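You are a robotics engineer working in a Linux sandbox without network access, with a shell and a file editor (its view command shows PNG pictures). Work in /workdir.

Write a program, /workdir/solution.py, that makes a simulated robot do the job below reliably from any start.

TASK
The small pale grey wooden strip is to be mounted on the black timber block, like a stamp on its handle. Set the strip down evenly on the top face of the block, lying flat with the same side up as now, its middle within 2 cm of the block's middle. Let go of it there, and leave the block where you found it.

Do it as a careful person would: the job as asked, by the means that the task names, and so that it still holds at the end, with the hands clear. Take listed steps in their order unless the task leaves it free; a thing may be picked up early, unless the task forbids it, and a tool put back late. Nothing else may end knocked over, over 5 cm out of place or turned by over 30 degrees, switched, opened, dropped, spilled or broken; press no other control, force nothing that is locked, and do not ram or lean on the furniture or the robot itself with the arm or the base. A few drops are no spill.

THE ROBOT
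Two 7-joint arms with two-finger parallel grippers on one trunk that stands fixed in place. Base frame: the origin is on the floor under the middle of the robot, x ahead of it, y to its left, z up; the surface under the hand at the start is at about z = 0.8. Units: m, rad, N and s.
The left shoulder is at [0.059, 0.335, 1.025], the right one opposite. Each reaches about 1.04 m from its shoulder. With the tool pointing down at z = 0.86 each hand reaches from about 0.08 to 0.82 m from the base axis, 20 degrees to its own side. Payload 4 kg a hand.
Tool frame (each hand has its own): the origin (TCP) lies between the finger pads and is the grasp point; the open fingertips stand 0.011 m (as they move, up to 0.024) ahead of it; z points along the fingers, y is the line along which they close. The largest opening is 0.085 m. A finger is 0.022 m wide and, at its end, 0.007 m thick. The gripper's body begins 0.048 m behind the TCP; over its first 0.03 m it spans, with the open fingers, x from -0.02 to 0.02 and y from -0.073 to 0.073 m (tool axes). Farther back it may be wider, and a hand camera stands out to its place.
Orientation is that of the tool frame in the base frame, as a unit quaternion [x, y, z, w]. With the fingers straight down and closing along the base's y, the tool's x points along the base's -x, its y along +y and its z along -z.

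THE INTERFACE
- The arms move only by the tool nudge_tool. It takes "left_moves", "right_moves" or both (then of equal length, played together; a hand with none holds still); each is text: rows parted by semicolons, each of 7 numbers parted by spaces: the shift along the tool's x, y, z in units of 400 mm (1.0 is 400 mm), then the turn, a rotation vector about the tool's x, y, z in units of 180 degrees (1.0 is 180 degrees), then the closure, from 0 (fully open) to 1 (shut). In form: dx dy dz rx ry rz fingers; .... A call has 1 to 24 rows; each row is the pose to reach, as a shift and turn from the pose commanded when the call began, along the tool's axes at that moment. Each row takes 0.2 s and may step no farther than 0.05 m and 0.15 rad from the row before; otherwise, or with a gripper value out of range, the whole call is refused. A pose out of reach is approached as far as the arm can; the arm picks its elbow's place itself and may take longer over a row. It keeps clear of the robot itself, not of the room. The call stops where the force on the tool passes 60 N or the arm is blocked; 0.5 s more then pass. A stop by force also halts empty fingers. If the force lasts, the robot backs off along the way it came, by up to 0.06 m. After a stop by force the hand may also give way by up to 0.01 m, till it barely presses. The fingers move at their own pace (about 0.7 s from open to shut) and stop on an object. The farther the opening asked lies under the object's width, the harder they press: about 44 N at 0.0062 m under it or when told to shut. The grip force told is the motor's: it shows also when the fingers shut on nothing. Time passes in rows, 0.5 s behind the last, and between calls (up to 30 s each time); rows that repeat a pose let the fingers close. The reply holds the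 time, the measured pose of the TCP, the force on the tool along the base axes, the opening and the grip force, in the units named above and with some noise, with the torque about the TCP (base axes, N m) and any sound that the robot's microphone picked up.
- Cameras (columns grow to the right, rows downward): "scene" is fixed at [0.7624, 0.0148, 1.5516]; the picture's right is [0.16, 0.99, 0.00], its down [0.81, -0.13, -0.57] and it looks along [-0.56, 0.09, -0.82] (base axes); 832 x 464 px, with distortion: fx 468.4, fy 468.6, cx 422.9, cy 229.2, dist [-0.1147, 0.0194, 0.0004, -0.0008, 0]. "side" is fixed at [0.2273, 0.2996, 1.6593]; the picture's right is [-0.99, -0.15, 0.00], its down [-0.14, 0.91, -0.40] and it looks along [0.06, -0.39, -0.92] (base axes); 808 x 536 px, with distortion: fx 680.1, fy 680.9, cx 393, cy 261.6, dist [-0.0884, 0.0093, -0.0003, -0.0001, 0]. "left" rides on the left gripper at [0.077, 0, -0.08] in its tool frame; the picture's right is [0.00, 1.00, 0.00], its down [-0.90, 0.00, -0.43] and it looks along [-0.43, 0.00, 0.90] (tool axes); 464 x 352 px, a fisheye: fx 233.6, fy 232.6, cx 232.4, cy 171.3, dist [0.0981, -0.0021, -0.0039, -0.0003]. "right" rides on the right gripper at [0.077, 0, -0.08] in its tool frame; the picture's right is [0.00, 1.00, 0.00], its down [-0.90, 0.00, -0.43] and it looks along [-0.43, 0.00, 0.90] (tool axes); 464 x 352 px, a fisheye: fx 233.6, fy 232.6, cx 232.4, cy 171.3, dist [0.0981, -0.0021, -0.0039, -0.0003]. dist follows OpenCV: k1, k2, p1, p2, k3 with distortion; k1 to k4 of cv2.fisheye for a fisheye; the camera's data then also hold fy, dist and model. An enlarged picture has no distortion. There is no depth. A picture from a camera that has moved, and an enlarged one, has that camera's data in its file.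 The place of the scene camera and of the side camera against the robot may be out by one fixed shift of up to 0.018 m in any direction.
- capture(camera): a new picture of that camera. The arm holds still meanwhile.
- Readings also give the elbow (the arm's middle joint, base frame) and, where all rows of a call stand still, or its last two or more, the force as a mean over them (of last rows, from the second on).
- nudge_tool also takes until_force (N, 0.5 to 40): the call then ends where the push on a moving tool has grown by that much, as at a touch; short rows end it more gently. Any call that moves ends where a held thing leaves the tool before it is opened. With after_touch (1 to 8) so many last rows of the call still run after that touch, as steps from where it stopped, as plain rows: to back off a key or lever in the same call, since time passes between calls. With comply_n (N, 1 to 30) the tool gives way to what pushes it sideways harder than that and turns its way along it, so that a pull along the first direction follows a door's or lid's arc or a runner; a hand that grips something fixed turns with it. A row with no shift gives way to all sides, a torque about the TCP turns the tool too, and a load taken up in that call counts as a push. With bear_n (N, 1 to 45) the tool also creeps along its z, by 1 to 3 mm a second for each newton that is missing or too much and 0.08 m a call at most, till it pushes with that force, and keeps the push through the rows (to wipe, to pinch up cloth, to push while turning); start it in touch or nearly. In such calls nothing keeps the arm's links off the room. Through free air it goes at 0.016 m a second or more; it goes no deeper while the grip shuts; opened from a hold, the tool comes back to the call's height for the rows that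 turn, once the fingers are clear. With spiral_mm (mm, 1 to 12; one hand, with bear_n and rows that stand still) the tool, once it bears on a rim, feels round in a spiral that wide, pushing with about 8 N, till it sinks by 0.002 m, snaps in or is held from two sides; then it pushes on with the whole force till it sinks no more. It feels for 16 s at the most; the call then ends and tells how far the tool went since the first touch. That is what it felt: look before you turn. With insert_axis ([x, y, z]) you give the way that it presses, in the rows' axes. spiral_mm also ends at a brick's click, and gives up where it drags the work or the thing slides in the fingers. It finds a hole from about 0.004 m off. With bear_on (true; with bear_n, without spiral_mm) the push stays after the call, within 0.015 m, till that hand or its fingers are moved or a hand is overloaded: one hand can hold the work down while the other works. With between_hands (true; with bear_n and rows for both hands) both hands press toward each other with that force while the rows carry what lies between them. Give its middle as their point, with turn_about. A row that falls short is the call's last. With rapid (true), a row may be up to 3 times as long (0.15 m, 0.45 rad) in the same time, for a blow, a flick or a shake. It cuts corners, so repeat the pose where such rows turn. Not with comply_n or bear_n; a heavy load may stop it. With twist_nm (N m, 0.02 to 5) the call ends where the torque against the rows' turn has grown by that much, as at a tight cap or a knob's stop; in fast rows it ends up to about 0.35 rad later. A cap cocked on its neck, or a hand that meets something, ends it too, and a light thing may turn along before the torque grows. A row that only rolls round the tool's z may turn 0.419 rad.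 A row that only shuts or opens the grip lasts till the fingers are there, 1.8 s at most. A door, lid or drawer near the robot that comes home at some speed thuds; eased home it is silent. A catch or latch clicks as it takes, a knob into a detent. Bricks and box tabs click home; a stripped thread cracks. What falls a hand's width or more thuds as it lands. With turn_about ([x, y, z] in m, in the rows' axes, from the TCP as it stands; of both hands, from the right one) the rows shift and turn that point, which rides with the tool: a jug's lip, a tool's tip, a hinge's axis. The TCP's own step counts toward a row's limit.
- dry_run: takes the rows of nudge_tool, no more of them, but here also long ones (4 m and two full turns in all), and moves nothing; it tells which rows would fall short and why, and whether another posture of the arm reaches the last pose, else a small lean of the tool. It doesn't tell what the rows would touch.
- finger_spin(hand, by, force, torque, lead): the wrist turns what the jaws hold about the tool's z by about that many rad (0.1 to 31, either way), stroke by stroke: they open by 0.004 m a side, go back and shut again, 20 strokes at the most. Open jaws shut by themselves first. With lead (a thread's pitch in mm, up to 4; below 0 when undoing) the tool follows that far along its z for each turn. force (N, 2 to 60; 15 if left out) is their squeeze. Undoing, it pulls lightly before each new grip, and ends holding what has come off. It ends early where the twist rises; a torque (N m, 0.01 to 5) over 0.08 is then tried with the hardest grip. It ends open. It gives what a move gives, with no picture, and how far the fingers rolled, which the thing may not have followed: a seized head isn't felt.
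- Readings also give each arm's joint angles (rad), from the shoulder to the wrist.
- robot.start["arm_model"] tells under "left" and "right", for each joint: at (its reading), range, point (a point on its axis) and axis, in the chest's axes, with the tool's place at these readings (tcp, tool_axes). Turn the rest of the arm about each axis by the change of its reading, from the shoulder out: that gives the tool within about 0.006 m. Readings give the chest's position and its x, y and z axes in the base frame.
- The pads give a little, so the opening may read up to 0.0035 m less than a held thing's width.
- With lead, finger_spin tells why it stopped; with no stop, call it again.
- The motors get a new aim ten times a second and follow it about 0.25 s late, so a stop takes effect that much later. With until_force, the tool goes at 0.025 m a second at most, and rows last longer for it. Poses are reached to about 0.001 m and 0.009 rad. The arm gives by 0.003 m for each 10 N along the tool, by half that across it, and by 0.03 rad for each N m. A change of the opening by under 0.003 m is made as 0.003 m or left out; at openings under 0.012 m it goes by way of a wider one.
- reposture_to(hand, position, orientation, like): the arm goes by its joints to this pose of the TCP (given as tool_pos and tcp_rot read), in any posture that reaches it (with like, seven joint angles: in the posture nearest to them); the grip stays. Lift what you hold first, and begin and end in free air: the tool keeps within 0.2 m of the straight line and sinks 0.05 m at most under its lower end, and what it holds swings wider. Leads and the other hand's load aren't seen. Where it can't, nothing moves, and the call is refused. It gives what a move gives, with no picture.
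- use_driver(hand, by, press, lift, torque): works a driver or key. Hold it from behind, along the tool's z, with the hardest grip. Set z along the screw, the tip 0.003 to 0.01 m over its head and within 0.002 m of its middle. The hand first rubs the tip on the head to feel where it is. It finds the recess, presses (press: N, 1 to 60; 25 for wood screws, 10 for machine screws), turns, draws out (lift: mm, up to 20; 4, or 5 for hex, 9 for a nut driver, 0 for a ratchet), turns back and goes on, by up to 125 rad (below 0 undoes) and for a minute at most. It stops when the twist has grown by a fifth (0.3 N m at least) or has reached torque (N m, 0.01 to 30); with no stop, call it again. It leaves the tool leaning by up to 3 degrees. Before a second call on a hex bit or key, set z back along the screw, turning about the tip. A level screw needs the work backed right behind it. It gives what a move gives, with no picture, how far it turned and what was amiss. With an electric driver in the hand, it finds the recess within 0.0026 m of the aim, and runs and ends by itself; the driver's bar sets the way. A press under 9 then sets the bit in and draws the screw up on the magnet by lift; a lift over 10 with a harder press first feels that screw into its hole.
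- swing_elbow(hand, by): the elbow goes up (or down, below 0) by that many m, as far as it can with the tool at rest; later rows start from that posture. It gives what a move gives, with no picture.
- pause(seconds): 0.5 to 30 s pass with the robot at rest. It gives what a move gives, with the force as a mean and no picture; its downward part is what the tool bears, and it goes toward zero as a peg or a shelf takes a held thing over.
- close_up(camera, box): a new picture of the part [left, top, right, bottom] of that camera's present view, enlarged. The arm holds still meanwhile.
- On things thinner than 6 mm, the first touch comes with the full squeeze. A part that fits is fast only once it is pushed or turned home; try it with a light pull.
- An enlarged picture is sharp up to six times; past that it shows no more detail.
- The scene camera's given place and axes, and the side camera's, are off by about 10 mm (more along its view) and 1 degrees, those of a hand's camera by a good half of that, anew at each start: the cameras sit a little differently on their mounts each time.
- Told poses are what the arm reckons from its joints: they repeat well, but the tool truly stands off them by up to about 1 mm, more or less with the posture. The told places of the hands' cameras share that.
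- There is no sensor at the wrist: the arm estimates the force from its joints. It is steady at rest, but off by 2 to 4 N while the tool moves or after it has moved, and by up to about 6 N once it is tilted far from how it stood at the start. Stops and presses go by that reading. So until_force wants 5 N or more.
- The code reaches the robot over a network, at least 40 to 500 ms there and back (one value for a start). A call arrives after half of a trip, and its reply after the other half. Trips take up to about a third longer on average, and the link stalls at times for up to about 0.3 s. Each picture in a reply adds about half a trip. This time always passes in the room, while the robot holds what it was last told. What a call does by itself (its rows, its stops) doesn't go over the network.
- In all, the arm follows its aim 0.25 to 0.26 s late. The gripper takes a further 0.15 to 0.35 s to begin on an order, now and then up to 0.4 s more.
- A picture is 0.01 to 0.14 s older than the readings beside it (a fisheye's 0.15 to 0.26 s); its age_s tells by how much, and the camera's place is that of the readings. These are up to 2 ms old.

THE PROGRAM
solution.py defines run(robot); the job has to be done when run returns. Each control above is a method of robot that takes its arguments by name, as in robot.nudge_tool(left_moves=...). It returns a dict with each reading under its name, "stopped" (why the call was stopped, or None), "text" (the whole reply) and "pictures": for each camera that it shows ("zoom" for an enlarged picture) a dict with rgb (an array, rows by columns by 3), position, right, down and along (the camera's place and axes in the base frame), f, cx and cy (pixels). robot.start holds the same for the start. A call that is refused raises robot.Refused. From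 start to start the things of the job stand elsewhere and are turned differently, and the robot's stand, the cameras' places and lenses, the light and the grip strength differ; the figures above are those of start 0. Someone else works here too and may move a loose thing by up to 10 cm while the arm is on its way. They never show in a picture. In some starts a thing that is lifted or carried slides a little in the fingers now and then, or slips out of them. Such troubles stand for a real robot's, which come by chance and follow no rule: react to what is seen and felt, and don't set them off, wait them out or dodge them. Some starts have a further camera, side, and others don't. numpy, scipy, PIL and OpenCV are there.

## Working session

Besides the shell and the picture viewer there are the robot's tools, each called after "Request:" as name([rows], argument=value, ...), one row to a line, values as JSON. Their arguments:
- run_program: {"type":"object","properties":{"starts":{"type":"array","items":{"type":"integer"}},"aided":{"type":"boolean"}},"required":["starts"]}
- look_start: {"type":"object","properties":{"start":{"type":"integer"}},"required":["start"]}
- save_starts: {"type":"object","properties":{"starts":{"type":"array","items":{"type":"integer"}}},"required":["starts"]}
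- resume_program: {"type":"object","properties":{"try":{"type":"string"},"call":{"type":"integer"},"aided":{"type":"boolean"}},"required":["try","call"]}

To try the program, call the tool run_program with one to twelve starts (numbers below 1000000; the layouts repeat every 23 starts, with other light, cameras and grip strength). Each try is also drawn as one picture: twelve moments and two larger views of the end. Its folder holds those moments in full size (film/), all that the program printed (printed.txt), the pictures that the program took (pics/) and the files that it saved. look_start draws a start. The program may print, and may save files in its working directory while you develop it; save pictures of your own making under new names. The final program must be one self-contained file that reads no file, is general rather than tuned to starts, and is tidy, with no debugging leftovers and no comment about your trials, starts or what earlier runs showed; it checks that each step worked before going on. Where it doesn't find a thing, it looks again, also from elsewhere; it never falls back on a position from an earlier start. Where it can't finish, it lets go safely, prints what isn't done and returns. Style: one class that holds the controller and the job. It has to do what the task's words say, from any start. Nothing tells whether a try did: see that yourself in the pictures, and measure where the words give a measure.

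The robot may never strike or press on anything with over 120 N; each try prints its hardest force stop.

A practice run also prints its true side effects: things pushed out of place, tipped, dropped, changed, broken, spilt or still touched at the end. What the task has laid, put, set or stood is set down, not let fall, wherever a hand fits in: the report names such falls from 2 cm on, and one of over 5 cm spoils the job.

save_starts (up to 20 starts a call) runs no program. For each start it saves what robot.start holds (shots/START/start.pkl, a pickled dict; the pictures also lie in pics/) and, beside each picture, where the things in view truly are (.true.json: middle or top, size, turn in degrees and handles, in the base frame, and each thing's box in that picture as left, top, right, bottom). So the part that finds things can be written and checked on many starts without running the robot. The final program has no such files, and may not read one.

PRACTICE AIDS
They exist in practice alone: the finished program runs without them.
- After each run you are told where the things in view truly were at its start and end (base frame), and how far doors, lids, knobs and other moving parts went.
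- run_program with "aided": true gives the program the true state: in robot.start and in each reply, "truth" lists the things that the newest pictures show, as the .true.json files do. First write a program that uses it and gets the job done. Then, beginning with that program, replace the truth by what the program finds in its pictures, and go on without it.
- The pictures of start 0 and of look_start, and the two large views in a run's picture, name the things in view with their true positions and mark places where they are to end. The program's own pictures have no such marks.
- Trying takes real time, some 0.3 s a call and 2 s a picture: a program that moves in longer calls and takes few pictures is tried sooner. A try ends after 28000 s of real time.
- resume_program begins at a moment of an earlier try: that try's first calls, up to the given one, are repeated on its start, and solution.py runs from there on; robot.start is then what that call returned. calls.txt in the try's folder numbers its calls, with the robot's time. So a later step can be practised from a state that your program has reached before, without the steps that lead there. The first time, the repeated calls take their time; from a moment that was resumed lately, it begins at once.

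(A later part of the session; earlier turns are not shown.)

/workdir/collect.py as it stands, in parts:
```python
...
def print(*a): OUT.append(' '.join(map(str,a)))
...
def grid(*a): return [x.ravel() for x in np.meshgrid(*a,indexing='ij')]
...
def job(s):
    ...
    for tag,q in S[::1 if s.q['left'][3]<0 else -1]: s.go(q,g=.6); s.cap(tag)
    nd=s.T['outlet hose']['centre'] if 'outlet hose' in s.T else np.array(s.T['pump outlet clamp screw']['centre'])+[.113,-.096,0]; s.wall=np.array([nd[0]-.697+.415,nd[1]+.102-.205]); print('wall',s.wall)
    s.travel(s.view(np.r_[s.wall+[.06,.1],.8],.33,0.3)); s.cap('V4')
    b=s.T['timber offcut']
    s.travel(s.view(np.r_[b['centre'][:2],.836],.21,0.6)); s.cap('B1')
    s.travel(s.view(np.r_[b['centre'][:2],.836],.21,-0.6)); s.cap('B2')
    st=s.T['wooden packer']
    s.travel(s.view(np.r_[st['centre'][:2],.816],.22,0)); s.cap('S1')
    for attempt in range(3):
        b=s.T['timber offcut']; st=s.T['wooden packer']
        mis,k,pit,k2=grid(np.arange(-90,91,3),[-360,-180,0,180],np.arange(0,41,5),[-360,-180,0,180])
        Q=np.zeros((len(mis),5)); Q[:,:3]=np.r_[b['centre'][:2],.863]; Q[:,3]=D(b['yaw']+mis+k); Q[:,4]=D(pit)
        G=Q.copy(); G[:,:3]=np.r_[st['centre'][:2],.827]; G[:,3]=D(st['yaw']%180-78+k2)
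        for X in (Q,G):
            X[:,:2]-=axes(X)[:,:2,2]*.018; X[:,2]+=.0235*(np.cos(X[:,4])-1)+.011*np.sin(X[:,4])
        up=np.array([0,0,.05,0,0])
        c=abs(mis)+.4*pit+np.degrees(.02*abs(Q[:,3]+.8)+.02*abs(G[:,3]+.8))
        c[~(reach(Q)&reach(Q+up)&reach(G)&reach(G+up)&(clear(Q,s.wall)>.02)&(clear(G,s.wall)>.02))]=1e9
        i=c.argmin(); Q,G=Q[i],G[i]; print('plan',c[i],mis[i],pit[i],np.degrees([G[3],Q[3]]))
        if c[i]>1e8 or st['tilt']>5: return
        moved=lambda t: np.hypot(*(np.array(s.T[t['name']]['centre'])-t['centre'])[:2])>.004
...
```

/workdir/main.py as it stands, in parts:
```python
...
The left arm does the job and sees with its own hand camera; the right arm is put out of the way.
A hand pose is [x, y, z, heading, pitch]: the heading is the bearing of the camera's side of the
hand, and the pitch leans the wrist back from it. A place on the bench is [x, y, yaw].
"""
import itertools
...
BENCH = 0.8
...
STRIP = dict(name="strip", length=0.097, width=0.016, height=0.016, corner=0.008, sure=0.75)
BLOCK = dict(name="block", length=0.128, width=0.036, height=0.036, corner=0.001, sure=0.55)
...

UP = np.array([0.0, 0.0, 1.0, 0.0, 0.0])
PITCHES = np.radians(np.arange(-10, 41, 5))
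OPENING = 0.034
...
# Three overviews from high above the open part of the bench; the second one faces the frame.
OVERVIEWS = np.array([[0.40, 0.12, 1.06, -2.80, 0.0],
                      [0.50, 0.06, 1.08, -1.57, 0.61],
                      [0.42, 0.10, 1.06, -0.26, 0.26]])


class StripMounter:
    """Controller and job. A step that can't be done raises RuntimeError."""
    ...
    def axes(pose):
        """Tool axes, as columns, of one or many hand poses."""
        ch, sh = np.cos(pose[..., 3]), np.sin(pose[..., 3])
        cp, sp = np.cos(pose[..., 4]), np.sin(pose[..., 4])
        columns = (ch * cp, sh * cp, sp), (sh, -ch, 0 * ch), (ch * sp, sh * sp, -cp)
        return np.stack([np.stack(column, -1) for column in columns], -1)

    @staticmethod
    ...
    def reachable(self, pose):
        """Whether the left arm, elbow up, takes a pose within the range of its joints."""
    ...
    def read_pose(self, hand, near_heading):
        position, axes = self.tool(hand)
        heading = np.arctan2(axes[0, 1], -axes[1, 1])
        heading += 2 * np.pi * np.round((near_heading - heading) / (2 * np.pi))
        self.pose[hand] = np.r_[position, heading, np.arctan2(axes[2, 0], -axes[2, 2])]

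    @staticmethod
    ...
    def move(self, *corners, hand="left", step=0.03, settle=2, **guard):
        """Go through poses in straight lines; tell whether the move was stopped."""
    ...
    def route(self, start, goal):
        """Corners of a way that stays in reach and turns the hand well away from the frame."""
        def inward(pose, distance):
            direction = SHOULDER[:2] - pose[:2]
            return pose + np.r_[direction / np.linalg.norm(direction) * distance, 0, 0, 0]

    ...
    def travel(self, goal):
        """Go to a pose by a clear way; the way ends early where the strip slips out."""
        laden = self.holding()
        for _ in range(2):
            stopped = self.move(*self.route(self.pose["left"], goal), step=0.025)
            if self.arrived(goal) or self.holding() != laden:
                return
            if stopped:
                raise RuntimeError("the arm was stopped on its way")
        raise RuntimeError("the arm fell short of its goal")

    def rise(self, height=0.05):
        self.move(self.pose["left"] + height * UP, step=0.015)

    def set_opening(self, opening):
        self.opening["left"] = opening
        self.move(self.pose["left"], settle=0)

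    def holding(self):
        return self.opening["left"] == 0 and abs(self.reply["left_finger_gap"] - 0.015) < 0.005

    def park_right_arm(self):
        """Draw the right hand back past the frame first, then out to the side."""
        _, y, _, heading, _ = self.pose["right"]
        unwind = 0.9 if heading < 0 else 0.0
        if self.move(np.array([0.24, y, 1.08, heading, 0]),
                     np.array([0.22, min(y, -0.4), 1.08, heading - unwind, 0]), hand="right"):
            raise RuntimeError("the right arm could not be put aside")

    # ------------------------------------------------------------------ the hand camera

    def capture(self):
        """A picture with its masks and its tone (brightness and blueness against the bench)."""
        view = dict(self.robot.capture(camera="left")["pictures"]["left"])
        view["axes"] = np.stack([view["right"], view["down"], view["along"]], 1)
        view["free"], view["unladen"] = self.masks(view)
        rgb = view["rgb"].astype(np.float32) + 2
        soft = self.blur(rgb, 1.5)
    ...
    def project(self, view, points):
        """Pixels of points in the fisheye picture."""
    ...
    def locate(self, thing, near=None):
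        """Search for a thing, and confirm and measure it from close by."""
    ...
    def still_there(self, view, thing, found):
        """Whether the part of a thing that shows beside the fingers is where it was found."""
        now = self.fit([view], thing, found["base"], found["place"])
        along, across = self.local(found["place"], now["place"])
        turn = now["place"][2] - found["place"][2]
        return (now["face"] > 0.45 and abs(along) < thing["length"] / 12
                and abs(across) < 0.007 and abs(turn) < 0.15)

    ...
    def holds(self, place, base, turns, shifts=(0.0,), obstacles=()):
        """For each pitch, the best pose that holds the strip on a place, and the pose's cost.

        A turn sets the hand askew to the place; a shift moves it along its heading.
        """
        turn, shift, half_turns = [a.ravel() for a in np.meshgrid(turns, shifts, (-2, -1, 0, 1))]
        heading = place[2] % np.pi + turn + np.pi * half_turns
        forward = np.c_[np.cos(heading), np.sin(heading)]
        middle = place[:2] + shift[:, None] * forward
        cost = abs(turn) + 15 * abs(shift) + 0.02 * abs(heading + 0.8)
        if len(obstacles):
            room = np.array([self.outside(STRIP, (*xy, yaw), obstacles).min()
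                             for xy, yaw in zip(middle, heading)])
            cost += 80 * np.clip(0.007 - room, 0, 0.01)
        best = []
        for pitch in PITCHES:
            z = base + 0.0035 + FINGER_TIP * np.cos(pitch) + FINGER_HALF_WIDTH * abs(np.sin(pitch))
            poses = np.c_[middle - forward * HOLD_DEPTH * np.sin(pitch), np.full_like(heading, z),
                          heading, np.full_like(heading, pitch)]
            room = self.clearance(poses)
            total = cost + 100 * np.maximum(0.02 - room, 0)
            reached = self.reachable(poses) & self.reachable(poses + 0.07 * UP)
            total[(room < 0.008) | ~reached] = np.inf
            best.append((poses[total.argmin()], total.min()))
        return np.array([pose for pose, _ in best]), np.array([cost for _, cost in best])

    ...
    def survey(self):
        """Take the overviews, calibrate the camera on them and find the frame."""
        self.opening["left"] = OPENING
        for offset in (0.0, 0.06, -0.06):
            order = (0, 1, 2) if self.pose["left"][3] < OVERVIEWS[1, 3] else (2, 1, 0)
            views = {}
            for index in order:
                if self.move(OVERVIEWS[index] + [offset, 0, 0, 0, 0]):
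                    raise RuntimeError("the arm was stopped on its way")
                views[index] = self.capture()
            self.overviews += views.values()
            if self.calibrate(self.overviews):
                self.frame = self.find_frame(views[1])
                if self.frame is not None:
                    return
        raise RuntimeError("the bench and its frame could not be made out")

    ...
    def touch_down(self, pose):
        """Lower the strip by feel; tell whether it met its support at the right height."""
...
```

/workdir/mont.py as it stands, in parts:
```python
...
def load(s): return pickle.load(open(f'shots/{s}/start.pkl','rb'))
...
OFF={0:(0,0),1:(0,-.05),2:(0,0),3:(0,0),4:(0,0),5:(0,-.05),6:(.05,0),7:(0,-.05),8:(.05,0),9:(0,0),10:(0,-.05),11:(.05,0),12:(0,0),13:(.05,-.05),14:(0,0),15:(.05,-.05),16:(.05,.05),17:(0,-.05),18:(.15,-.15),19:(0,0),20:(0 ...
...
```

View /workdir/runs/012_start46/film.png

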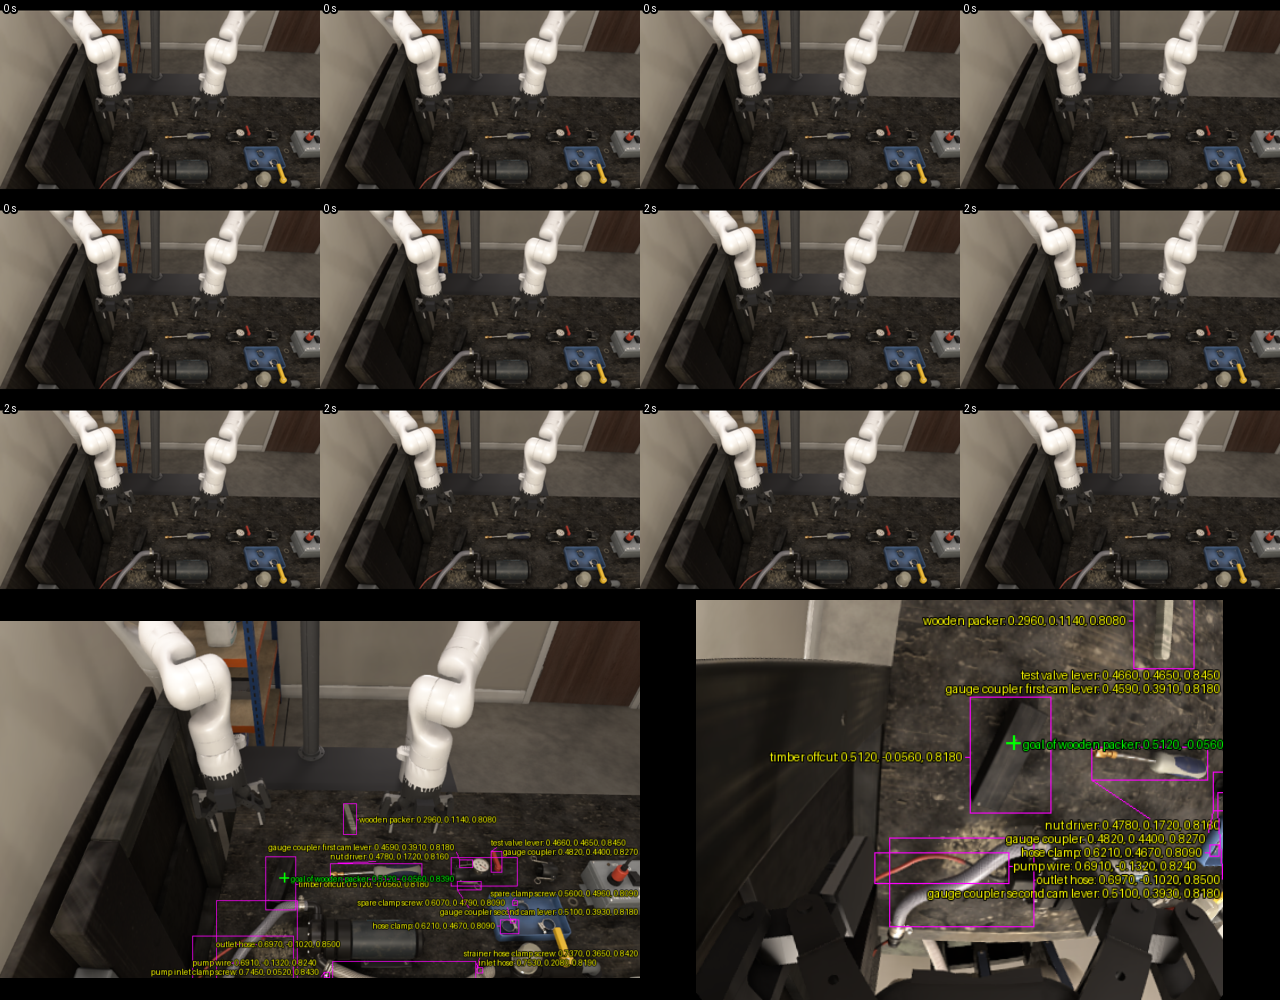

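```bash
cd /workdir && python3 - <<'E'
import pickle,glob,numpy as np
from mont import OFF
np.set_printoptions(suppress=True,precision=3,linewidth=200)
R=[]
for s in range(40):
    d=pickle.load(open(f'shots/{s}/start.pkl','rb'))
    f=np.array([.433,-.203])+OFF[s%23]
    R.append(np.r_[s,d['right_tool_pos'],d['left_tool_pos'],f,d['right_tool_pos'][1]-f[1],d['right_tool_pos'][0]-f[0],d['right_joint angles'][6],d['left_joint angles'][6],d['left_joint angles'][0],d['left_joint angles'][2]])
R=np.array(R)
print('s  right xyz   left xyz  frame  dy dx  rj7 lj7 lj1 lj3')
print(R[np.argsort(R[:,9])][:12]); print(R.min(0)); print(R.max(0))
d=pickle.load(open('shots/0/start.pkl','rb'))
m=d['arm_model']['left']; print(type(m), m.keys() if isinstance(m,dict) else len(m)); print(m)
P=pickle.load(open('runs/012_start48/dev.pkl','rb'))
for p in P: print(p['q'],p['last']['left_joint angles'],p['last']['left_elbow'])
E
cat runs/012_start48/calls.txt | head -3; cat runs/012_start48/pics/000_left.json | head -c 400; ls runs/012_start48/pics | head -20
```

```text
s  right xyz   left xyz  frame  dy dx  rj7 lj7 lj1 lj3
[[18.     0.482 -0.578  1.044  0.376  0.008  1.031  0.583 -0.353 -0.225 -0.101 -2.398  2.398  0.887  0.138]
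 [17.     0.418 -0.435  1.086  0.543 -0.008  1.065  0.433 -0.253 -0.182 -0.015 -2.594  2.475  0.545 -0.178]
 [ 1.     0.441 -0.434  1.078  0.377  0.001  1.012  0.433 -0.253 -0.181  0.008 -2.52   2.293  0.716 -0.127]
 [24.     0.405 -0.363  1.092  0.376 -0.01   0.993  0.433 -0.253 -0.11  -0.028  2.519  2.379  0.918  0.145]
 [ 8.     0.398 -0.23   1.102  0.519  0.162  1.041  0.483 -0.203 -0.027 -0.085  2.475  2.515 -0.059 -0.712]
 [39.     0.429 -0.165  1.078  0.5    0.211  1.038  0.483 -0.153 -0.012 -0.054  2.505  2.684 -0.103 -0.555]
 [14.     0.318 -0.2    1.041  0.374  0.033  1.028  0.433 -0.203  0.003 -0.115  2.683  2.36   0.691 -0.087]
 [37.     0.326 -0.189  1.067  0.538  0.076  1.014  0.433 -0.203  0.015 -0.107  2.656  2.447  0.227 -0.511]
 [12.     0.331 -0.179  1.02   0.483  0.248  0.996  0.433 -0.203  0.024 -0.102  2.606  2.735 -0.22  -0.581]
 [ 3.     0.332 -0.178  1.02   0.502  0.207  1.044  0.433 -0.203  0.025 -0.101  2.599  2.683 -0.082 -0.539]
 [36.     0.402 -0.222  1.102  0.521  0.155  1.022  0.483 -0.253  0.031 -0.081  2.628  2.524 -0.012 -0.641]
 [22.     0.357 -0.122  1.076  0.519  0.265  0.996  0.483 -0.153  0.031 -0.126  2.456  2.595 -0.421 -0.929]]
[ 0.     0.318 -0.578  0.997  0.374 -0.01   0.993  0.433 -0.353 -0.225 -0.126 -2.594 -2.712 -0.712 -1.628]
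[39.     0.537 -0.063  1.103  0.543  0.465  1.1    0.583 -0.153  0.149  0.104  2.683  2.878  0.918  1.084]
<class 'dict'> dict_keys(['at', 'range', 'point', 'axis', 'slides', 'tcp', 'tool_axes'])
{'at': [-0.19548, 0.41975, -0.6723, 1.39993, 0.26005, 1.41092, 2.66494], 'range': [[-3.05433, 3.05433], [-2.19911, 2.19911], [-3.05433, 3.05433], [0.03491, 2.53073], [-3.05433, 3.05433], [-2.04204, 2.04204], [-3.05433, 3.05433]], 'point': [[0.06, 0.33, -0.1284], [0.059, 0.3353, 0.0], [0.1418, 0.3582, 0.1921], [0.2233, 0.3692, 0.3859], [0.4037, 0.2695, 0.3543], [0.4966, 0.2214, 0.3375], [0.4966, 0.2213, 0.1701]], 'axis': [[0.0, 0.0, -1.0], [-0.1942, 0.981, 0.0], [0.3998, 0.0792, 0.9132], [0.406, 0.8779, -0.2538], [0.8778, -0.4519, -0.1589], [0.4577, 0.8891, 0.0], [0.0002, -0.0001, -1.0]], 'slides': [False, False, False, False, False, False, False], 'tcp': [0.4966, 0.2213, 0.028], 'tool_axes': [[-1.0, -0.0012, -0.0002], [-0.0012, 1.0, -0.0001], [0.0002, -0.0001, -1.0]]}
[ 0.4    0.12   1.059 -2.802 -0.   ] [2.74, -0.585, 1.62, 1.59, 0.585, 1.529, 1.663] [0.2741, 0.407, 1.379]
[ 0.501  0.061  1.081 -1.568  0.615] [2.553, -0.658, 1.808, 1.518, 0.147, 1.072, 0.96] [0.2772, 0.459, 1.362]
[ 0.42   0.099  1.06  -0.258  0.262] [2.779, -0.199, 2.007, 1.749, 0.344, 1.096, -0.609] [0.1379, 0.3438, 1.438]
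1 4.5 s nudge_tool
2 6.1 s nudge_tool
3 8.7 s nudge_tool
{"position": [0.4012, 0.257, 1.1357], "right": [0.0014, 1.0, -0.0015], "down": [0.9025, -0.0006, 0.4307], "along": [0.4307, -0.0019, -0.9025], "f": 233.6, "cx": 232.4, "cy": 171.3, "fy": 232.6, "dist": [0.0981, -0.0021, -0.0039, -0.0003], "model": "fisheye", "age_s": 0.164}000_left.json
000_left.png
000_right.json
000_right.png
000_scene.json
000_scene.png
000_side.json
000_side.png
005_left.json
005_left.png
008_left.json
008_left.png
010_left.json
010_left.png
```

```bash
cd /workdir && grep -B1 -E '^still_there.*strip' runs/012_start55/log.txt | grep ^fit | cut -c1-150; grep -E "left the tool" runs/012_start53/log.txt | sed -E 's/.*-> True//' | cut -c1-200; cat mont.py | head -40; python3 - <<'E'
import pickle,numpy as np,cv2
P=pickle.load(open('runs/012_start55/dev.pkl','rb'))
ims=[P[i]['pic']['rgb'] for i in (10,11,15,19)]
im=np.vstack([np.hstack(ims[:2]),np.hstack(ims[2:])])
cv2.imwrite('v/m.png',np.clip(im[...,::-1]*1.3,0,255).astype(np.uint8))
E
```

```text
fit [[pic6] strip 0.800 [0.2825 0.1074 0.2155]] -> {place=[0.283  0.1072 0.2118] base=0.800 face=0.981 match=0.952}
fit [[pic7] strip 0.800 [0.2825 0.1074 0.2155]] -> {place=[0.2586 0.0201 1.2759] base=0.800 face=0.000 match=-0.317}
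fit [[pic10] strip 0.800 [0.2448 0.0223 0.0534]] -> {place=[0.2452 0.0222 0.0498] base=0.800 face=0.978 match=0.853}
fit [[pic11] strip 0.800 [0.2448 0.0223 0.0534]] -> {place=[0.2367 0.0218 0.0442] base=0.800 face=0.918 match=0.671}
fit [[pic14] strip 0.800 [0.2446 0.0225 0.0527]] -> {place=[0.2451 0.0224 0.0499] base=0.800 face=0.974 match=0.857}
fit [[pic15] strip 0.800 [0.2446 0.0225 0.0527]] -> {place=[0.2364 0.0218 0.0431] base=0.800 face=0.771 match=0.536}
fit [[pic18] strip 0.800 [0.2448 0.0224 0.0524]] -> {place=[0.245  0.0221 0.048 ] base=0.800 face=0.976 match=0.849}
fit [[pic19] strip 0.800 [0.2448 0.0224 0.0524]] -> {place=[0.2369 0.0217 0.0438] base=0.800 face=0.916 match=0.660}
 at [ 0.3498  0.1688  0.8756  0.14   -0.0038] t=64.6 gap=0.0 F=[-0.6, 1.3, 1.2] stopped in row 5 (left hand): the held thing left the tool; the commanded pose is now the  
 at [ 0.3595  0.1301  0.8766 -0.024  -0.0001] t=87.5 gap=0.0 F=[0.0, 0.8, 0.3] stopped in row 5 (left hand): the held thing left the tool; the commanded pose is now the  
import pickle,json,sys,numpy as np,cv2
def load(s): return pickle.load(open(f'shots/{s}/start.pkl','rb'))
def truth(s,c): return {t['name']:t for t in json.load(open(f'shots/{s}/pics/000_{c}.true.json'))['things']}
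def grid(ims,n):
    h=max(i.shape[0] for i in ims); w=max(i.shape[1] for i in ims)
    r=(len(ims)+n-1)//n
    o=np.zeros((r*h,n*w,3),np.uint8)
    for k,i in enumerate(ims): o[k//n*h:k//n*h+i.shape[0],k%n*w:k%n*w+i.shape[1]]=i
    return o
if __name__=='__main__':
    c=sys.argv[1]; ims=[]
    for s in map(int,sys.argv[3:]):
        im=load(s)['pictures'][c]['rgb'][...,::-1].copy()
        cv2.putText(im,str(s),(5,20),0,.7,(0,255,255),2); ims.append(im)
    cv2.imwrite('v/m.png',grid(ims,int(sys.argv[2])))
OFF={0:(0,0),1:(0,-.05),2:(0,0),3:(0,0),4:(0,0),5:(0,-.05),6:(.05,0),7:(0,-.05),8:(.05,0),9:(0,0),10:(0,-.05),11:(.05,0),12:(0,0),13:(.05,-.05),14:(0,0),15:(.05,-.05),16:(.05,.05),17:(0,-.05),18:(.15,-.15),19:(0,0),20:(0,-.05),21:(0,0),22:(.05,.05)}
def alltruth(s):
    T={}
    for c in load(s)['pictures']: T.update(truth(s,c))
    return T
def corners(t,L,W):
    a=np.radians(t['yaw']); u=np.array([np.cos(a),np.sin(a)]); v=np.array([-u[1],u[0]])
    return np.array([t['centre'][:2]+i*L/2*u+j*W/2*v for i,j in((1,1),(1,-1),(-1,-1),(-1,1))])
```

View /workdir/v/m.png

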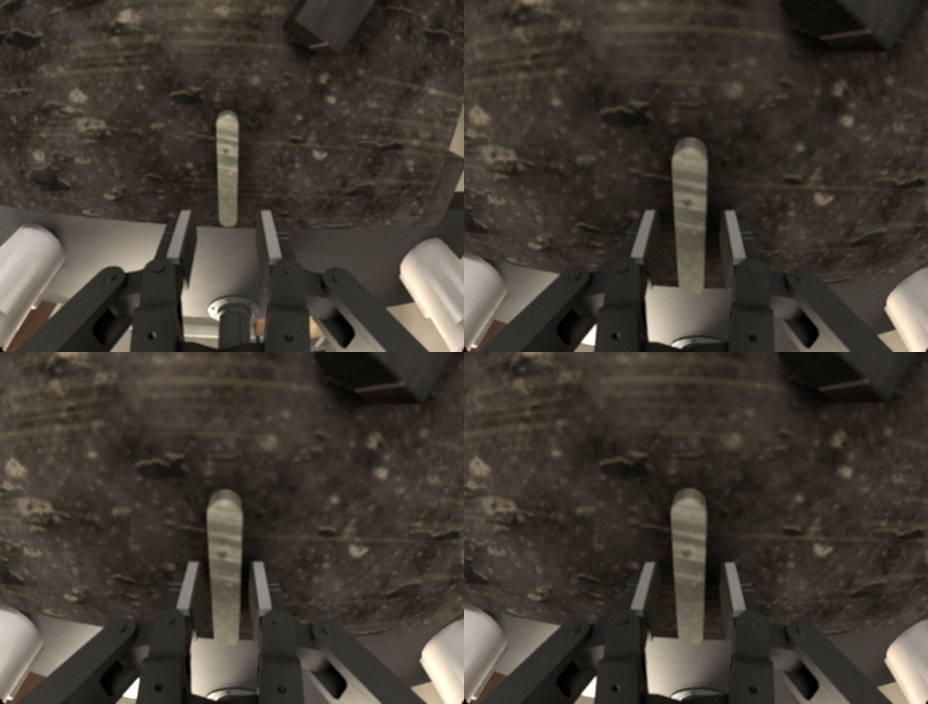

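Request:
save_starts(starts=[46,48])

```text
shots/46: start.pkl, pics/000_scene.true.json, pics/000_right.true.json, pics/000_left.true.json, pics/000_side.true.json
shots/48: start.pkl, pics/000_scene.true.json, pics/000_right.true.json, pics/000_left.true.json, pics/000_side.true.json
```

```bash
cd /workdir && python3 - <<'E'
import pickle,glob,numpy as np
np.set_printoptions(suppress=True,precision=2,linewidth=200)
for s in (46,48):
    d=pickle.load(open(f'shots/{s}/start.pkl','rb'))
    print(s,{k:v for k,v in d.items() if k.endswith(('pos','angles','elbow'))})
for R in sorted(glob.glob('runs/012_*')):
    P=pickle.load(open(R+'/dev.pkl','rb'))
    if not P: continue
    J=np.array([p['last']['left_joint angles'] for p in P])
    print(R[-7:],J[0],'min',J.min(0),'max',J.max(0))
for s in range(40):
    d=pickle.load(open(f'shots/{s}/start.pkl','rb'))
    if d['left_joint angles'][6]<0 or abs(d['left_joint angles'][2])>1: print(s,d['left_tool_pos'],d['left_joint angles'])
print(min((np.linalg.norm(np.subtract(d['left_tool_pos'],d['right_tool_pos'])[:2]),s) for s in range(40) for d in [pickle.load(open(f'shots/{s}/start.pkl','rb'))]))
E
sed -n 2,3p runs/012_start48/log.txt | cut -c1-300
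```

```text
46 {'left_tool_pos': [0.4918, 0.2309, 1.0016], 'left_joint angles': [-0.264, 0.457, -0.733, 1.543, 0.314, 1.264, 2.627], 'left_elbow': [0.233, 0.384, 1.404], 'right_tool_pos': [0.5257, -0.1391, 1.0234], 'right_joint angles': [-0.002, 0.574, -0.693, 1.279, 0.358, 1.41, 2.475], 'right_elbow': [0.2851, -0.3369, 1.38]}
48 {'left_tool_pos': [0.4788, 0.2566, 1.0558], 'left_joint angles': [2.45, -0.77, 1.489, 1.52, 0.77, 1.663, 2.239], 'left_elbow': [0.2893, 0.505, 1.3311], 'right_tool_pos': [0.4509, -0.0903, 1.0508], 'right_joint angles': [0.26, 0.4, -0.44, 1.381, 0.169, 1.398, 2.443], 'right_elbow': [0.218, -0.2941, 1.4129]}
start47 [ 0.27  0.24 -0.36  1.55  0.09  1.36  2.16] min [ 0.05  0.12 -1.33  0.67 -0.55  0.77 -2.11] max [1.58 1.38 0.34 1.85 0.74 1.36 2.16]
start48 [ 2.74 -0.58  1.62  1.59  0.58  1.53  1.66] min [ 2.55 -0.66  1.62  1.52  0.15  1.07 -0.61] max [ 2.78 -0.2   2.01  1.75  0.58  1.53  1.66]
start49 [-0.07  0.32 -0.84  1.54  0.24  1.39  2.01] min [-0.24  0.12 -0.94  1.48 -0.34  0.64 -1.41] max [ 0.72  0.7  -0.38  2.16  0.41  1.39  2.01]
start50 [-0.11  0.34 -0.92  1.54  0.27  1.39  1.97] min [-0.28 -0.01 -1.    1.06 -0.28  0.59 -1.62] max [ 0.71  1.08 -0.41  2.25  0.85  1.39  1.97]
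start51 [ 1.08  0.12  0.51  1.74  0.02  1.06 -0.33] min [ 0.4  -0.19 -0.1   1.45 -0.74  0.52 -0.74] max [1.42 0.71 0.52 2.35 0.11 1.36 2.27]
start52 [-0.07  0.33 -0.85  1.54  0.25  1.39  2.  ] min [-0.24  0.14 -0.85  1.27 -0.33  0.75 -1.56] max [ 0.61  0.8  -0.21  2.01  0.38  1.39  2.  ]
start53 [-0.27  0.5  -1.29  1.54  0.48  1.47  1.76] min [-1.82 -0.55 -1.98  1.19 -0.83  0.51 -1.09] max [ 0.68  0.89 -0.38  2.44  0.6   1.47  1.76]
start54 [ 0.18  0.26 -0.48  1.55  0.12  1.37  2.13] min [-0.02  0.12 -0.5   1.26 -0.51  0.78 -1.17] max [ 0.78  0.8  -0.06  1.93  0.21  1.37  2.13]
start55 [-0.15  0.36 -0.98  1.54  0.3   1.4   1.94] min [-1.65 -0.64 -2.04  1.46 -0.83  0.6  -1.56] max [ 0.78  0.72 -0.33  2.32  0.48  1.4   1.94]
start56 [ 0.15  0.26 -0.52  1.55  0.13  1.37  2.11] min [-0.06  0.05 -0.73  1.22 -0.49  0.61 -0.94] max [ 0.78  0.88 -0.2   2.2   0.46  1.37  2.11]
start57 [ 0.02  0.29 -0.71  1.54  0.19  1.37  2.06] min [-0.17  0.03 -0.74  0.83 -0.4   0.6  -1.3 ] max [ 0.58  1.04 -0.27  2.22  0.45  1.37  2.06]
5 [0.4983, 0.3231, 1.0019] [-0.637, 0.552, -1.047, 1.552, 0.489, 1.321, 2.674]
6 [0.4143, 0.1982, 1.1003] [-0.559, 0.463, -1.417, 1.485, 0.457, 1.58, 2.306]
7 [0.4679, 0.276, 1.0483] [-0.562, 0.424, -1.026, 1.529, 0.367, 1.396, 2.653]
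10 [0.4011, 0.2253, 1.0981] [-0.709, 0.536, -1.628, 1.552, 0.536, 1.616, 2.238]
16 [0.5199, 0.3309, 1.0078] [0.661, 0.545, 1.084, 1.517, -0.485, 1.372, -2.684]
21 [0.5052, 0.4649, 1.0549] [0.206, 0.44, 0.796, 1.379, -0.311, 1.452, -2.564]
25 [0.5244, 0.3834, 1.0078] [0.391, 0.478, 0.794, 1.485, -0.344, 1.321, -2.712]
26 [0.4923, 0.2302, 1.0156] [-0.489, 0.654, -1.264, 1.503, 0.627, 1.44, 2.346]
28 [0.4797, 0.2554, 1.0741] [-0.56, 0.534, -1.237, 1.415, 0.503, 1.539, 2.496]
30 [0.4951, 0.3412, 0.9995] [-0.712, 0.572, -1.107, 1.569, 0.524, 1.325, 2.681]
32 [0.4767, 0.2614, 1.0944] [-0.539, 0.464, -1.134, 1.372, 0.417, 1.562, 2.587]
(np.float64(0.2401446647335726), 14)
move [[ 0.4   0.12  1.06 -2.8   0.  ]] -> False at [ 0.3995  0.12    1.0594 -2.8021 -0.0003] t=8.7 gap=0.0341 F=[0.3, -0.2, -1.0]  
capture [] -> pic0
```

```bash
cd /workdir && cp main.py main_v2.py && python3 - <<'E'
s=open('main.py').read()
def rep(a,b,n=1):
    global s
    assert s.count(a)==n,(s.count(a),a)
    s=s.replace(a,b)
rep('''A hand pose is [x, y, z, heading, pitch]: the heading is the bearing of the camera's side of the
hand, and the pitch leans the wrist back from it. A place on the bench is [x, y, yaw].
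''','''A hand pose is [x, y, z, heading, pitch, bank]: the heading is the bearing of the camera's side of
the hand, the pitch leans the wrist back from it and the bank leans it to the right of it.
A place on the bench is [x, y, yaw].
''')
rep('UP = np.array([0.0, 0.0, 1.0, 0.0, 0.0])','UP = np.array([0.0, 0.0, 1.0, 0.0, 0.0, 0.0])')
rep('''OVERVIEWS = np.array([[0.40, 0.12, 1.06, -2.80, 0.0],
                      [0.50, 0.06, 1.08, -1.57, 0.61],
                      [0.42, 0.10, 1.06, -0.26, 0.26]])
''','''OVERVIEWS = np.array([[0.40, 0.12, 1.06, -2.80, 0.0, 0.0],
                      [0.50, 0.06, 1.08, -1.57, 0.61, 0.0],
                      [0.42, 0.10, 1.06, -0.26, 0.26, 0.0]])
# A pose in free air, and joint angles for it that are far from their ends.
HOME = np.array([0.48, 0.28, 1.08, -2.80, 0.0, 0.0])
HOME_POSTURE = [0.13, 0.3, 0.0, 1.4, 0.0, 1.45, 2.67]
''')
rep('''        ch, sh = np.cos(pose[..., 3]), np.sin(pose[..., 3])
        cp, sp = np.cos(pose[..., 4]), np.sin(pose[..., 4])
        columns = (ch * cp, sh * cp, sp), (sh, -ch, 0 * ch), (ch * sp, sh * sp, -cp)
        return np.stack([np.stack(column, -1) for column in columns], -1)
''','''        angles = pose[..., [3, 5, 4]] * [1, 1, -1]
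        return Rotation.from_euler("ZXY", angles).as_matrix() * [1, -1, -1]
''')
rep('''        heading = np.arctan2(axes[0, 1], -axes[1, 1])
        heading += 2 * np.pi * np.round((near_heading - heading) / (2 * np.pi))
        self.pose[hand] = np.r_[position, heading, np.arctan2(axes[2, 0], -axes[2, 2])]
''','''        heading, bank, dip = Rotation.from_matrix(axes * [1, -1, -1]).as_euler("ZXY")
        heading += 2 * np.pi * np.round((near_heading - heading) / (2 * np.pi))
        self.pose[hand] = np.r_[position, heading, -dip, bank]
''')
rep('* distance, 0, 0, 0]','* distance, 0, 0, 0, 0]')
rep('''        for _ in range(2):
            stopped = self.move(*self.route(self.pose["left"], goal), step=0.025)
''','''        for attempt in range(3):
            if attempt == 2:
                self.unwind()
            stopped = self.move(*self.route(self.pose["left"], goal), step=0.025)
''')
rep('''    def rise(self''','''    def unwind(self):
        """Give the left arm its usual posture, far from the frame, where it may swing freely."""
        self.rise()
        self.move(np.r_[HOME[:3], self.pose["left"][3:]])
        if np.linalg.norm(self.pose["left"][:3] - HOME[:3]) > 0.08:
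            raise RuntimeError("the arm is stuck")
        self.reply = self.robot.reposture_to(
            hand="left", position=HOME[:3].tolist(), like=HOME_POSTURE,
            orientation=Rotation.from_matrix(self.axes(HOME)).as_quat().tolist())
        self.read_pose("left", HOME[3])

    def rise(self''')
old=s[s.index('    def park_right_arm'):s.index('    # ------------------------------------------------------------------ the hand camera')]
rep(old,'''    def park_right_arm(self):
        """Ease the right hand off the frame, draw it back past it, then put it out to the side."""
        self.opening["right"] = 0.02
        for _ in range(3):
            x, y, z, heading = self.pose["right"][:4]
            y += 0.04 if y > -0.3 else -0.04
            turn = 0.9 if heading < 0 else 0.0
            if not self.move(np.array([x, y, z, heading, 0, 0]), hand="right", step=0.012):
                if not self.move(np.array([0.24, y, 1.08, heading, 0, 0]),
                                 np.array([0.22, min(y, -0.4), 1.08, heading - turn, 0, 0]),
                                 hand="right"):
                    return
        raise RuntimeError("the right arm could not be put aside")

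''')
rep('heading, pitch]\n        axes = self.axes(poses)','heading, pitch, 0 * pitch]\n        axes = self.axes(poses)')
rep('heading, np.full_like(heading, pitch)]','heading, np.full_like(heading, pitch), 0 * heading]')
rep('OVERVIEWS[index] + [offset, 0, 0, 0, 0]','OVERVIEWS[index] + [offset, 0, 0, 0, 0, 0]')
rep('''        self.opening["left"] = OPENING
        for offset in''','''        self.opening["left"] = OPENING
        if abs(np.subtract(self.reply["left_joint angles"], HOME_POSTURE)[:6]).max() > 1.7:
            self.unwind()
        for offset in''')
rep('''        return (now["face"] > 0.45 and abs(along) < thing["length"] / 12
                and abs(across) < 0.007 and abs(turn) < 0.15)''','''        return now["face"] > 0.45 and abs(along) < 0.013 and abs(across) < 0.007 and abs(turn) < 0.15''')
open('main.py','w').write(s)
E
cat > exp_tail.py <<'E'

def run(robot):
    s=StripMounter(robot); Z=[]
    try:
        s.park_right_arm(); s.survey()
        print('joints',s.reply['left_joint angles'])
        block=s.locate(BLOCK); near=None
        for k in range(5):
            s.opening['left']=OPENING
            strip=s.locate(STRIP,near); near=strip['place']
            for dist in (0.22,0.13):
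                if dist<.2:
                    g=s.holds(strip['place'],BENCH,(0.,))[0][2]; s.travel(g+0.07*UP)
                v=s.capture(); px=s.project(v,np.r_[near[:2],.816]); h=0.062*233/np.linalg.norm(v['position']-np.r_[near[:2],.816])
                r=robot.close_up(camera='left',box=[int(px[0]-h),int(px[1]-h),int(px[0]+h),int(px[1]+h)])
                Z.append(dict(k=k,zoom=r['pictures']['zoom'],pic={a:b for a,b in v.items() if a!='tone'},strip=strip,mount=s.mount))
            if k==4: break
            g=g+0.0075*UP
            s.move(g,step=0.006,until_force=8); s.grasp=s.pose['left']; s.set_opening(0.); s.rise(.045)
            d=s.grasp[2]-BENCH-.008
            bank=-0.92 if k<9 else .92
            pose=np.array([s.frame[0]-0.11,0.0 if bank<0 else .25,BENCH+.0112,0,0,bank]); pose[:3]-=d*s.axes(pose)[:,2]
            print('d',round(d,4),'reach',s.reachable(pose),s.holding())
            s.travel(pose+.05*UP)
            print(s.touch_down(pose),np.round(s.pose['left']-pose,4),s.reply['left_contact_force'],s.reply['left_moment'])
            s.set_opening(0.021); print(s.reply['left_contact_force'],s.reply['left_finger_gap'])
            s.move(s.pose['left']-np.r_[0.04*s.axes(pose)[:,2],0,0,0],step=0.005); s.rise()
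            near=pose
    finally:
        open('log.txt', 'w').write('\n'.join(_LOG)); pickle.dump(Z, open('z.pkl', 'wb'))
E
cat main.py dev_tail.py exp_tail.py > solution.py; python3 -c "import solution"
```

```text
(no output)
```

Request:
run_program(starts=[48])

```text
start 48: the program crashed; ended at 134 s after 57 calls; force stops 0; side effects: none; picture: runs/014_start48/film.png
truly, at the start (base frame, m): wooden packer middle [0.302, 0.245, 0.808], turned 90.0 degrees; timber offcut middle [0.356, -0.133, 0.818], turned -10.0 degrees; nut driver middle [0.478, 0.172, 0.816], turned 94.0 degrees; pump outlet clamp screw middle [0.584, -0.006, 0.855], turned to 630.0 degrees (shut 0.0, open 720.0); gauge coupler first cam lever middle [0.459, 0.391, 0.818], turned to 0.0 degrees (shut 0.0, open 125.0); gauge coupler second cam lever middle [0.51, 0.393, 0.818], turned to 0.0 degrees (shut 0.0, open 125.0); gauge coupler middle [0.482, 0.44, 0.827], turned -177.0 degrees; test valve lever middle [0.466, 0.465, 0.845], turned to 0.0 degrees (shut 0.0, open 90.0); outlet hose middle [0.697, -0.102, 0.85]; pump wire middle [0.691, -0.132, 0.824]; strainer hose clamp screw middle [0.737, 0.364, 0.842], turned to 630.0 degrees (shut 0.0, open 720.0); spare clamp screw middle [0.56, 0.496, 0.809], turned to 0.0 degrees (shut 0.0, open 720.0); hose clamp middle [0.621, 0.467, 0.809], turned 100.0 degrees; spare clamp screw middle [0.607, 0.479, 0.809], turned to 0.0 degrees (shut 0.0, open 720.0); strainer bowl middle [0.728, 0.455, 0.875], turned 90.0 degrees; hose clamp middle [0.572, 0.51, 0.809], turned -170.0 degrees
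truly, at the end (base frame, m): wooden packer middle [0.243, 0.296, 0.808], turned 88.0 degrees; timber offcut middle [0.356, -0.133, 0.818], turned -10.0 degrees; nut driver middle [0.478, 0.172, 0.816], turned 94.0 degrees; gauge coupler first cam lever middle [0.459, 0.391, 0.818], turned to 0.0 degrees (shut 0.0, open 125.0); test valve lever middle [0.466, 0.465, 0.845], turned to 0.0 degrees (shut 0.0, open 90.0); gauge coupler second cam lever middle [0.51, 0.393, 0.818], turned to 0.0 degrees (shut 0.0, open 125.0); gauge coupler middle [0.482, 0.44, 0.827], turned -177.0 degrees; spare clamp screw middle [0.56, 0.496, 0.809], turned to 0.0 degrees (shut 0.0, open 720.0); hose clamp middle [0.572, 0.51, 0.809], turned -170.0 degrees; dust cap second cam lever middle [0.449, 0.598, 0.818], turned to -0.0 degrees (shut 0.0, open 125.0); spare clamp screw middle [0.607, 0.479, 0.809], turned to 0.0 degrees (shut 0.0, open 720.0); dust cap first cam lever middle [0.499, 0.589, 0.818], turned to -0.0 degrees (shut 0.0, open 125.0); hose clamp middle [0.621, 0.467, 0.809], turned 100.0 degrees; dust cap middle [0.475, 0.601, 0.818], turned -10.0 degrees; clamp tray middle [0.6, 0.515, 0.815], turned 90.0 degrees; pump outlet clamp screw middle [0.584, -0.006, 0.855], turned to 630.0 degrees (shut 0.0, open 720.0)
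truly, parts that move: pump outlet clamp screw turns from 0 (shut) to 720 (open) degrees: 630 at the start, 630 to 630 on the way, 630 at the end; gauge coupler first cam lever turns from 0 (shut) to 125 (open) degrees: 0 at the start, 0 to 0 on the way, 0 at the end; gauge coupler second cam lever turns from 0 (shut) to 125 (open) degrees: 0 at the start, 0 to 0 on the way, 0 at the end; test valve lever turns from 0 (shut) to 90 (open) degrees: 0 at the start, 0 to 0 on the way, 0 at the end; strainer hose clamp screw turns from 0 (shut) to 720 (open) degrees: 630 at the start, 630 to 630 on the way, 630 at the end; spare clamp screw turns from 0 (shut) to 720 (open) degrees: 0 at the start, 0 to 0 on the way, 0 at the end; spare clamp screw turns from 0 (shut) to 720 (open) degrees: 0 at the start, 0 to 0 on the way, 0 at the end; dust cap second cam lever turns from 0 (shut) to 125 (open) degrees: -0 at the start, -0 to -0 on the way, -0 at the end
joints [0.684, 0.117, 0.058, 1.726, 0.096, 1.056, -0.403]
d 0.0264 reach True False
False [-0.0002  0.0001 -0.0076 -0.0059  0.0029 -0.0001] [1.0, -0.6, -1.3] [-0.01, 0.06, 0.05]
[1.6, -3.7, 5.3] 0.0208
Traceback (most recent call last):
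  File "solution.py", line 768, in run
    g=s.holds(strip['place'],BENCH,(0.,))[0][2]; s.travel(g+0.07*UP)
                                                 ~~~~~~~~^^^^^^^^^^^
  File "solution.py", line 197, in travel
    self.unwind()
    ~~~~~~~~~~~^^
  File "solution.py", line 210, in unwind
    raise RuntimeError("the arm is stuck")
RuntimeError: the arm is stuck
```

```bash
cd /workdir && grep -E '^(move|locate)' runs/014_start48/log.txt | tail -19 | sed -E 's/^move \[.*\] -> (True|False)/\1/; s/approached as far as the arm can//; s/ +/ /g' | cut -c1-260; cat > zoom.py <<'E'
import pickle,sys,numpy as np,cv2,main as M
def flat(z,s,res=0.0002,half=(0.056,0.013)):
    v=dict(z['zoom']); v['axes']=np.stack([v['right'],v['down'],v['along']],1)
    p=z['strip']['place']; c,sn=np.cos(p[2]),np.sin(p[2])
    a,b=np.meshgrid(np.arange(-half[0],half[0],res),-np.arange(-half[1],half[1],res))
    P=np.stack([p[0]+c*a-sn*b,p[1]+sn*a+c*b,0*a+z['strip']['base']+.016],-1)
    pa=z['pic']; A=np.stack([pa['right'],pa['down'],pa['along']],1); m=z['mount']
    pos=v['position']+A@m[:3]; R=A@M.Rotation.from_rotvec(m[3:]).as_matrix()@A.T@v['axes']
    r=(P-pos)@R; px=(r[...,:2]/r[...,2:]*v['f']+[v['cx'],v['cy']]).astype(np.float32)
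    return cv2.remap(v['rgb'],px,None,cv2.INTER_LINEAR)
if __name__=='__main__':
    Z=pickle.load(open(sys.argv[1]+'/z.pkl','rb'))
    print(Z[0]['zoom'].keys(),Z[0]['zoom']['rgb'].shape)
    from mont import grid
    cv2.imwrite('v/m.png',np.clip(grid([flat(z,None) for z in Z],2)[...,::-1]*1.4,0,255).astype(np.uint8))
E
python3 zoom.py runs/014_start48
```

```text
False at [ 0.301 0.2441 0.8345 0.2105 -0.006 0.0006] t=59.6 gap=0.0 F=[0.7, -1.2, 0.3] 
False at [ 0.3008 0.2438 0.88 0.2105 -0.006 0.0006] t=61.8 gap=0.0 F=[1.4, -0.2, -1.7] 
False at [ 0.3204 0.0217 0.877 0.003 0.003 -0.9175] t=65.3 gap=0.0 F=[0.7, -0.8, -0.2] 
False at [ 0.32 0.021 0.8388 -0.0059 0.0029 -0.9201] t=68.2 gap=0.0 F=[0.9, 0.4, -1.1] 
False at [ 0.3198 0.0211 0.8196 -0.0059 0.0029 -0.9201] t=71.7 gap=0.0 F=[1.0, -0.6, -1.3] 
False at [ 0.3196 0.0196 0.823 -0.0134 0.0089 -0.9246] t=73.3 gap=0.0208 F=[1.6, -3.7, 5.3] 
False at [ 0.32 0.0528 0.8445 -0.0059 0.0029 -0.9175] t=76.4 gap=0.0208 F=[1.7, -1.3, -1.9] 
False at [ 0.3195 0.0529 0.8943 -0.0059 0.0029 -0.9175] t=78.5 gap=0.0208 F=[1.8, -1.1, -2.4] 
False at [ 0.281 0.0691 1.0579 -0.8714 0.1781 -0.0077] t=83.0 gap=0.0341 F=[0.3, -0.9, -0.2] 
False at [ 0.6295 0.2095 0.9438 -0.2114 0.1794 -0.0011] t=90.5 gap=0.0341 F=[0.9, -0.7, -0.3] 
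False at [ 0.632 0.2132 0.944 -0.2129 0.1729 0.0024] t=93.5 gap=0.0341 F=[1.2, -1.1, -0.3] 
False at [ 0.3554 0.0725 1.0574 -2.1794 0.18 -0.0014] t=100.7 gap=0.0341 F=[0.2, 0.0, -1.2] 
False at [ 0.2631 -0.0053 1.0577 0.433 0.1764 0.0002] t=108.4 gap=0.0341 F=[1.0, -0.3, -0.2] 
False at [ 0.1681 0.3121 0.957 -0.2083 0.0016 0.0042] t=114.5 gap=0.0341 F=[0.0, -0.8, -0.5] 
locate [strip [ 0.32 0.021 0.8272 0. 0. -0.92 ]] -> {place=[0.2422 0.2954 0.1776] base=0.800 face=0.974 match=0.947}
False at [ 0.2439 0.2957 0.9104 -4.8043 0.0046 -0.0069] t=129.8 gap=0.0341 F=[0.5, -0.6, -0.5] left hand out of reach, : row 1 (row 1: the arm would meet the robot's body; short by 0.001 m and 0.122 rad)
False at [ 0.2441 0.2957 0.9105 -4.8143 0.0085 0.0004] t=131.1 gap=0.0341 F=[0.3, -0.7, -0.3] left hand out of reach, : row 2 (row 2: the arm would meet the robot's body; short by 0.001 m and 0.105 rad)
False at [ 0.244 0.2957 0.9104 -4.8143 0.0085 0.0004] t=132.3 gap=0.0341 F=[0.3, -0.6, -0.3] left hand out of reach, : row 1 (row 1: the arm would meet the robot's body; short by 0.013 m and 0.0 rad)
False at [ 0.3396 0.2888 0.9801 -4.8143 0.0042 0.0016] t=134.2 gap=0.0341 F=[0.5, 1.0, -0.8] left hand out of reach, : row 5 (row 5: joint 6, 7 at its end (1 is at the shoulder); short by 0.026 m and 0.0 rad)
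dict_keys(['position', 'right', 'down', 'along', 'f', 'cx', 'cy', 'age_s', 'rgb']) (464, 464, 3)
```

View /workdir/v/m.png

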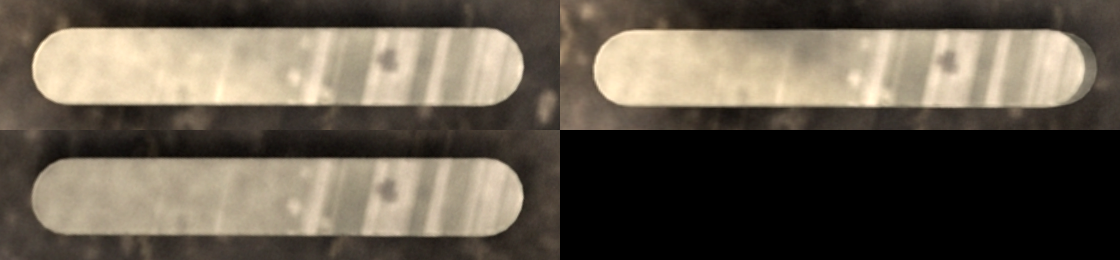

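```bash
cd /workdir && python3 - <<'E'
s=open('main.py').read()
a='''        if np.linalg.norm(self.pose["left"][:3] - HOME[:3]) > 0.08:
'''
assert a in s
s=s.replace(a,'''        if self.pose["left"][1] < HOME[1] - 0.1:
''')
open('main.py','w').write(s)
s=open('exp_tail.py').read()
s=s.replace("            d=s.grasp[2]","            assert s.holding()\n            d=s.grasp[2]").replace("for dist in (0.22,0.13):","for dist in (0.22,):").replace("            g=g+0.0075*UP\n","            g=s.holds(strip['place'],BENCH,(0.,))[0][2]+0.0075*UP; s.travel(g+.06*UP)\n")
open('exp_tail.py','w').write(s)
E
cat main.py dev_tail.py exp_tail.py > solution.py; python3 -c "import solution"
```

```text
(no output)
```

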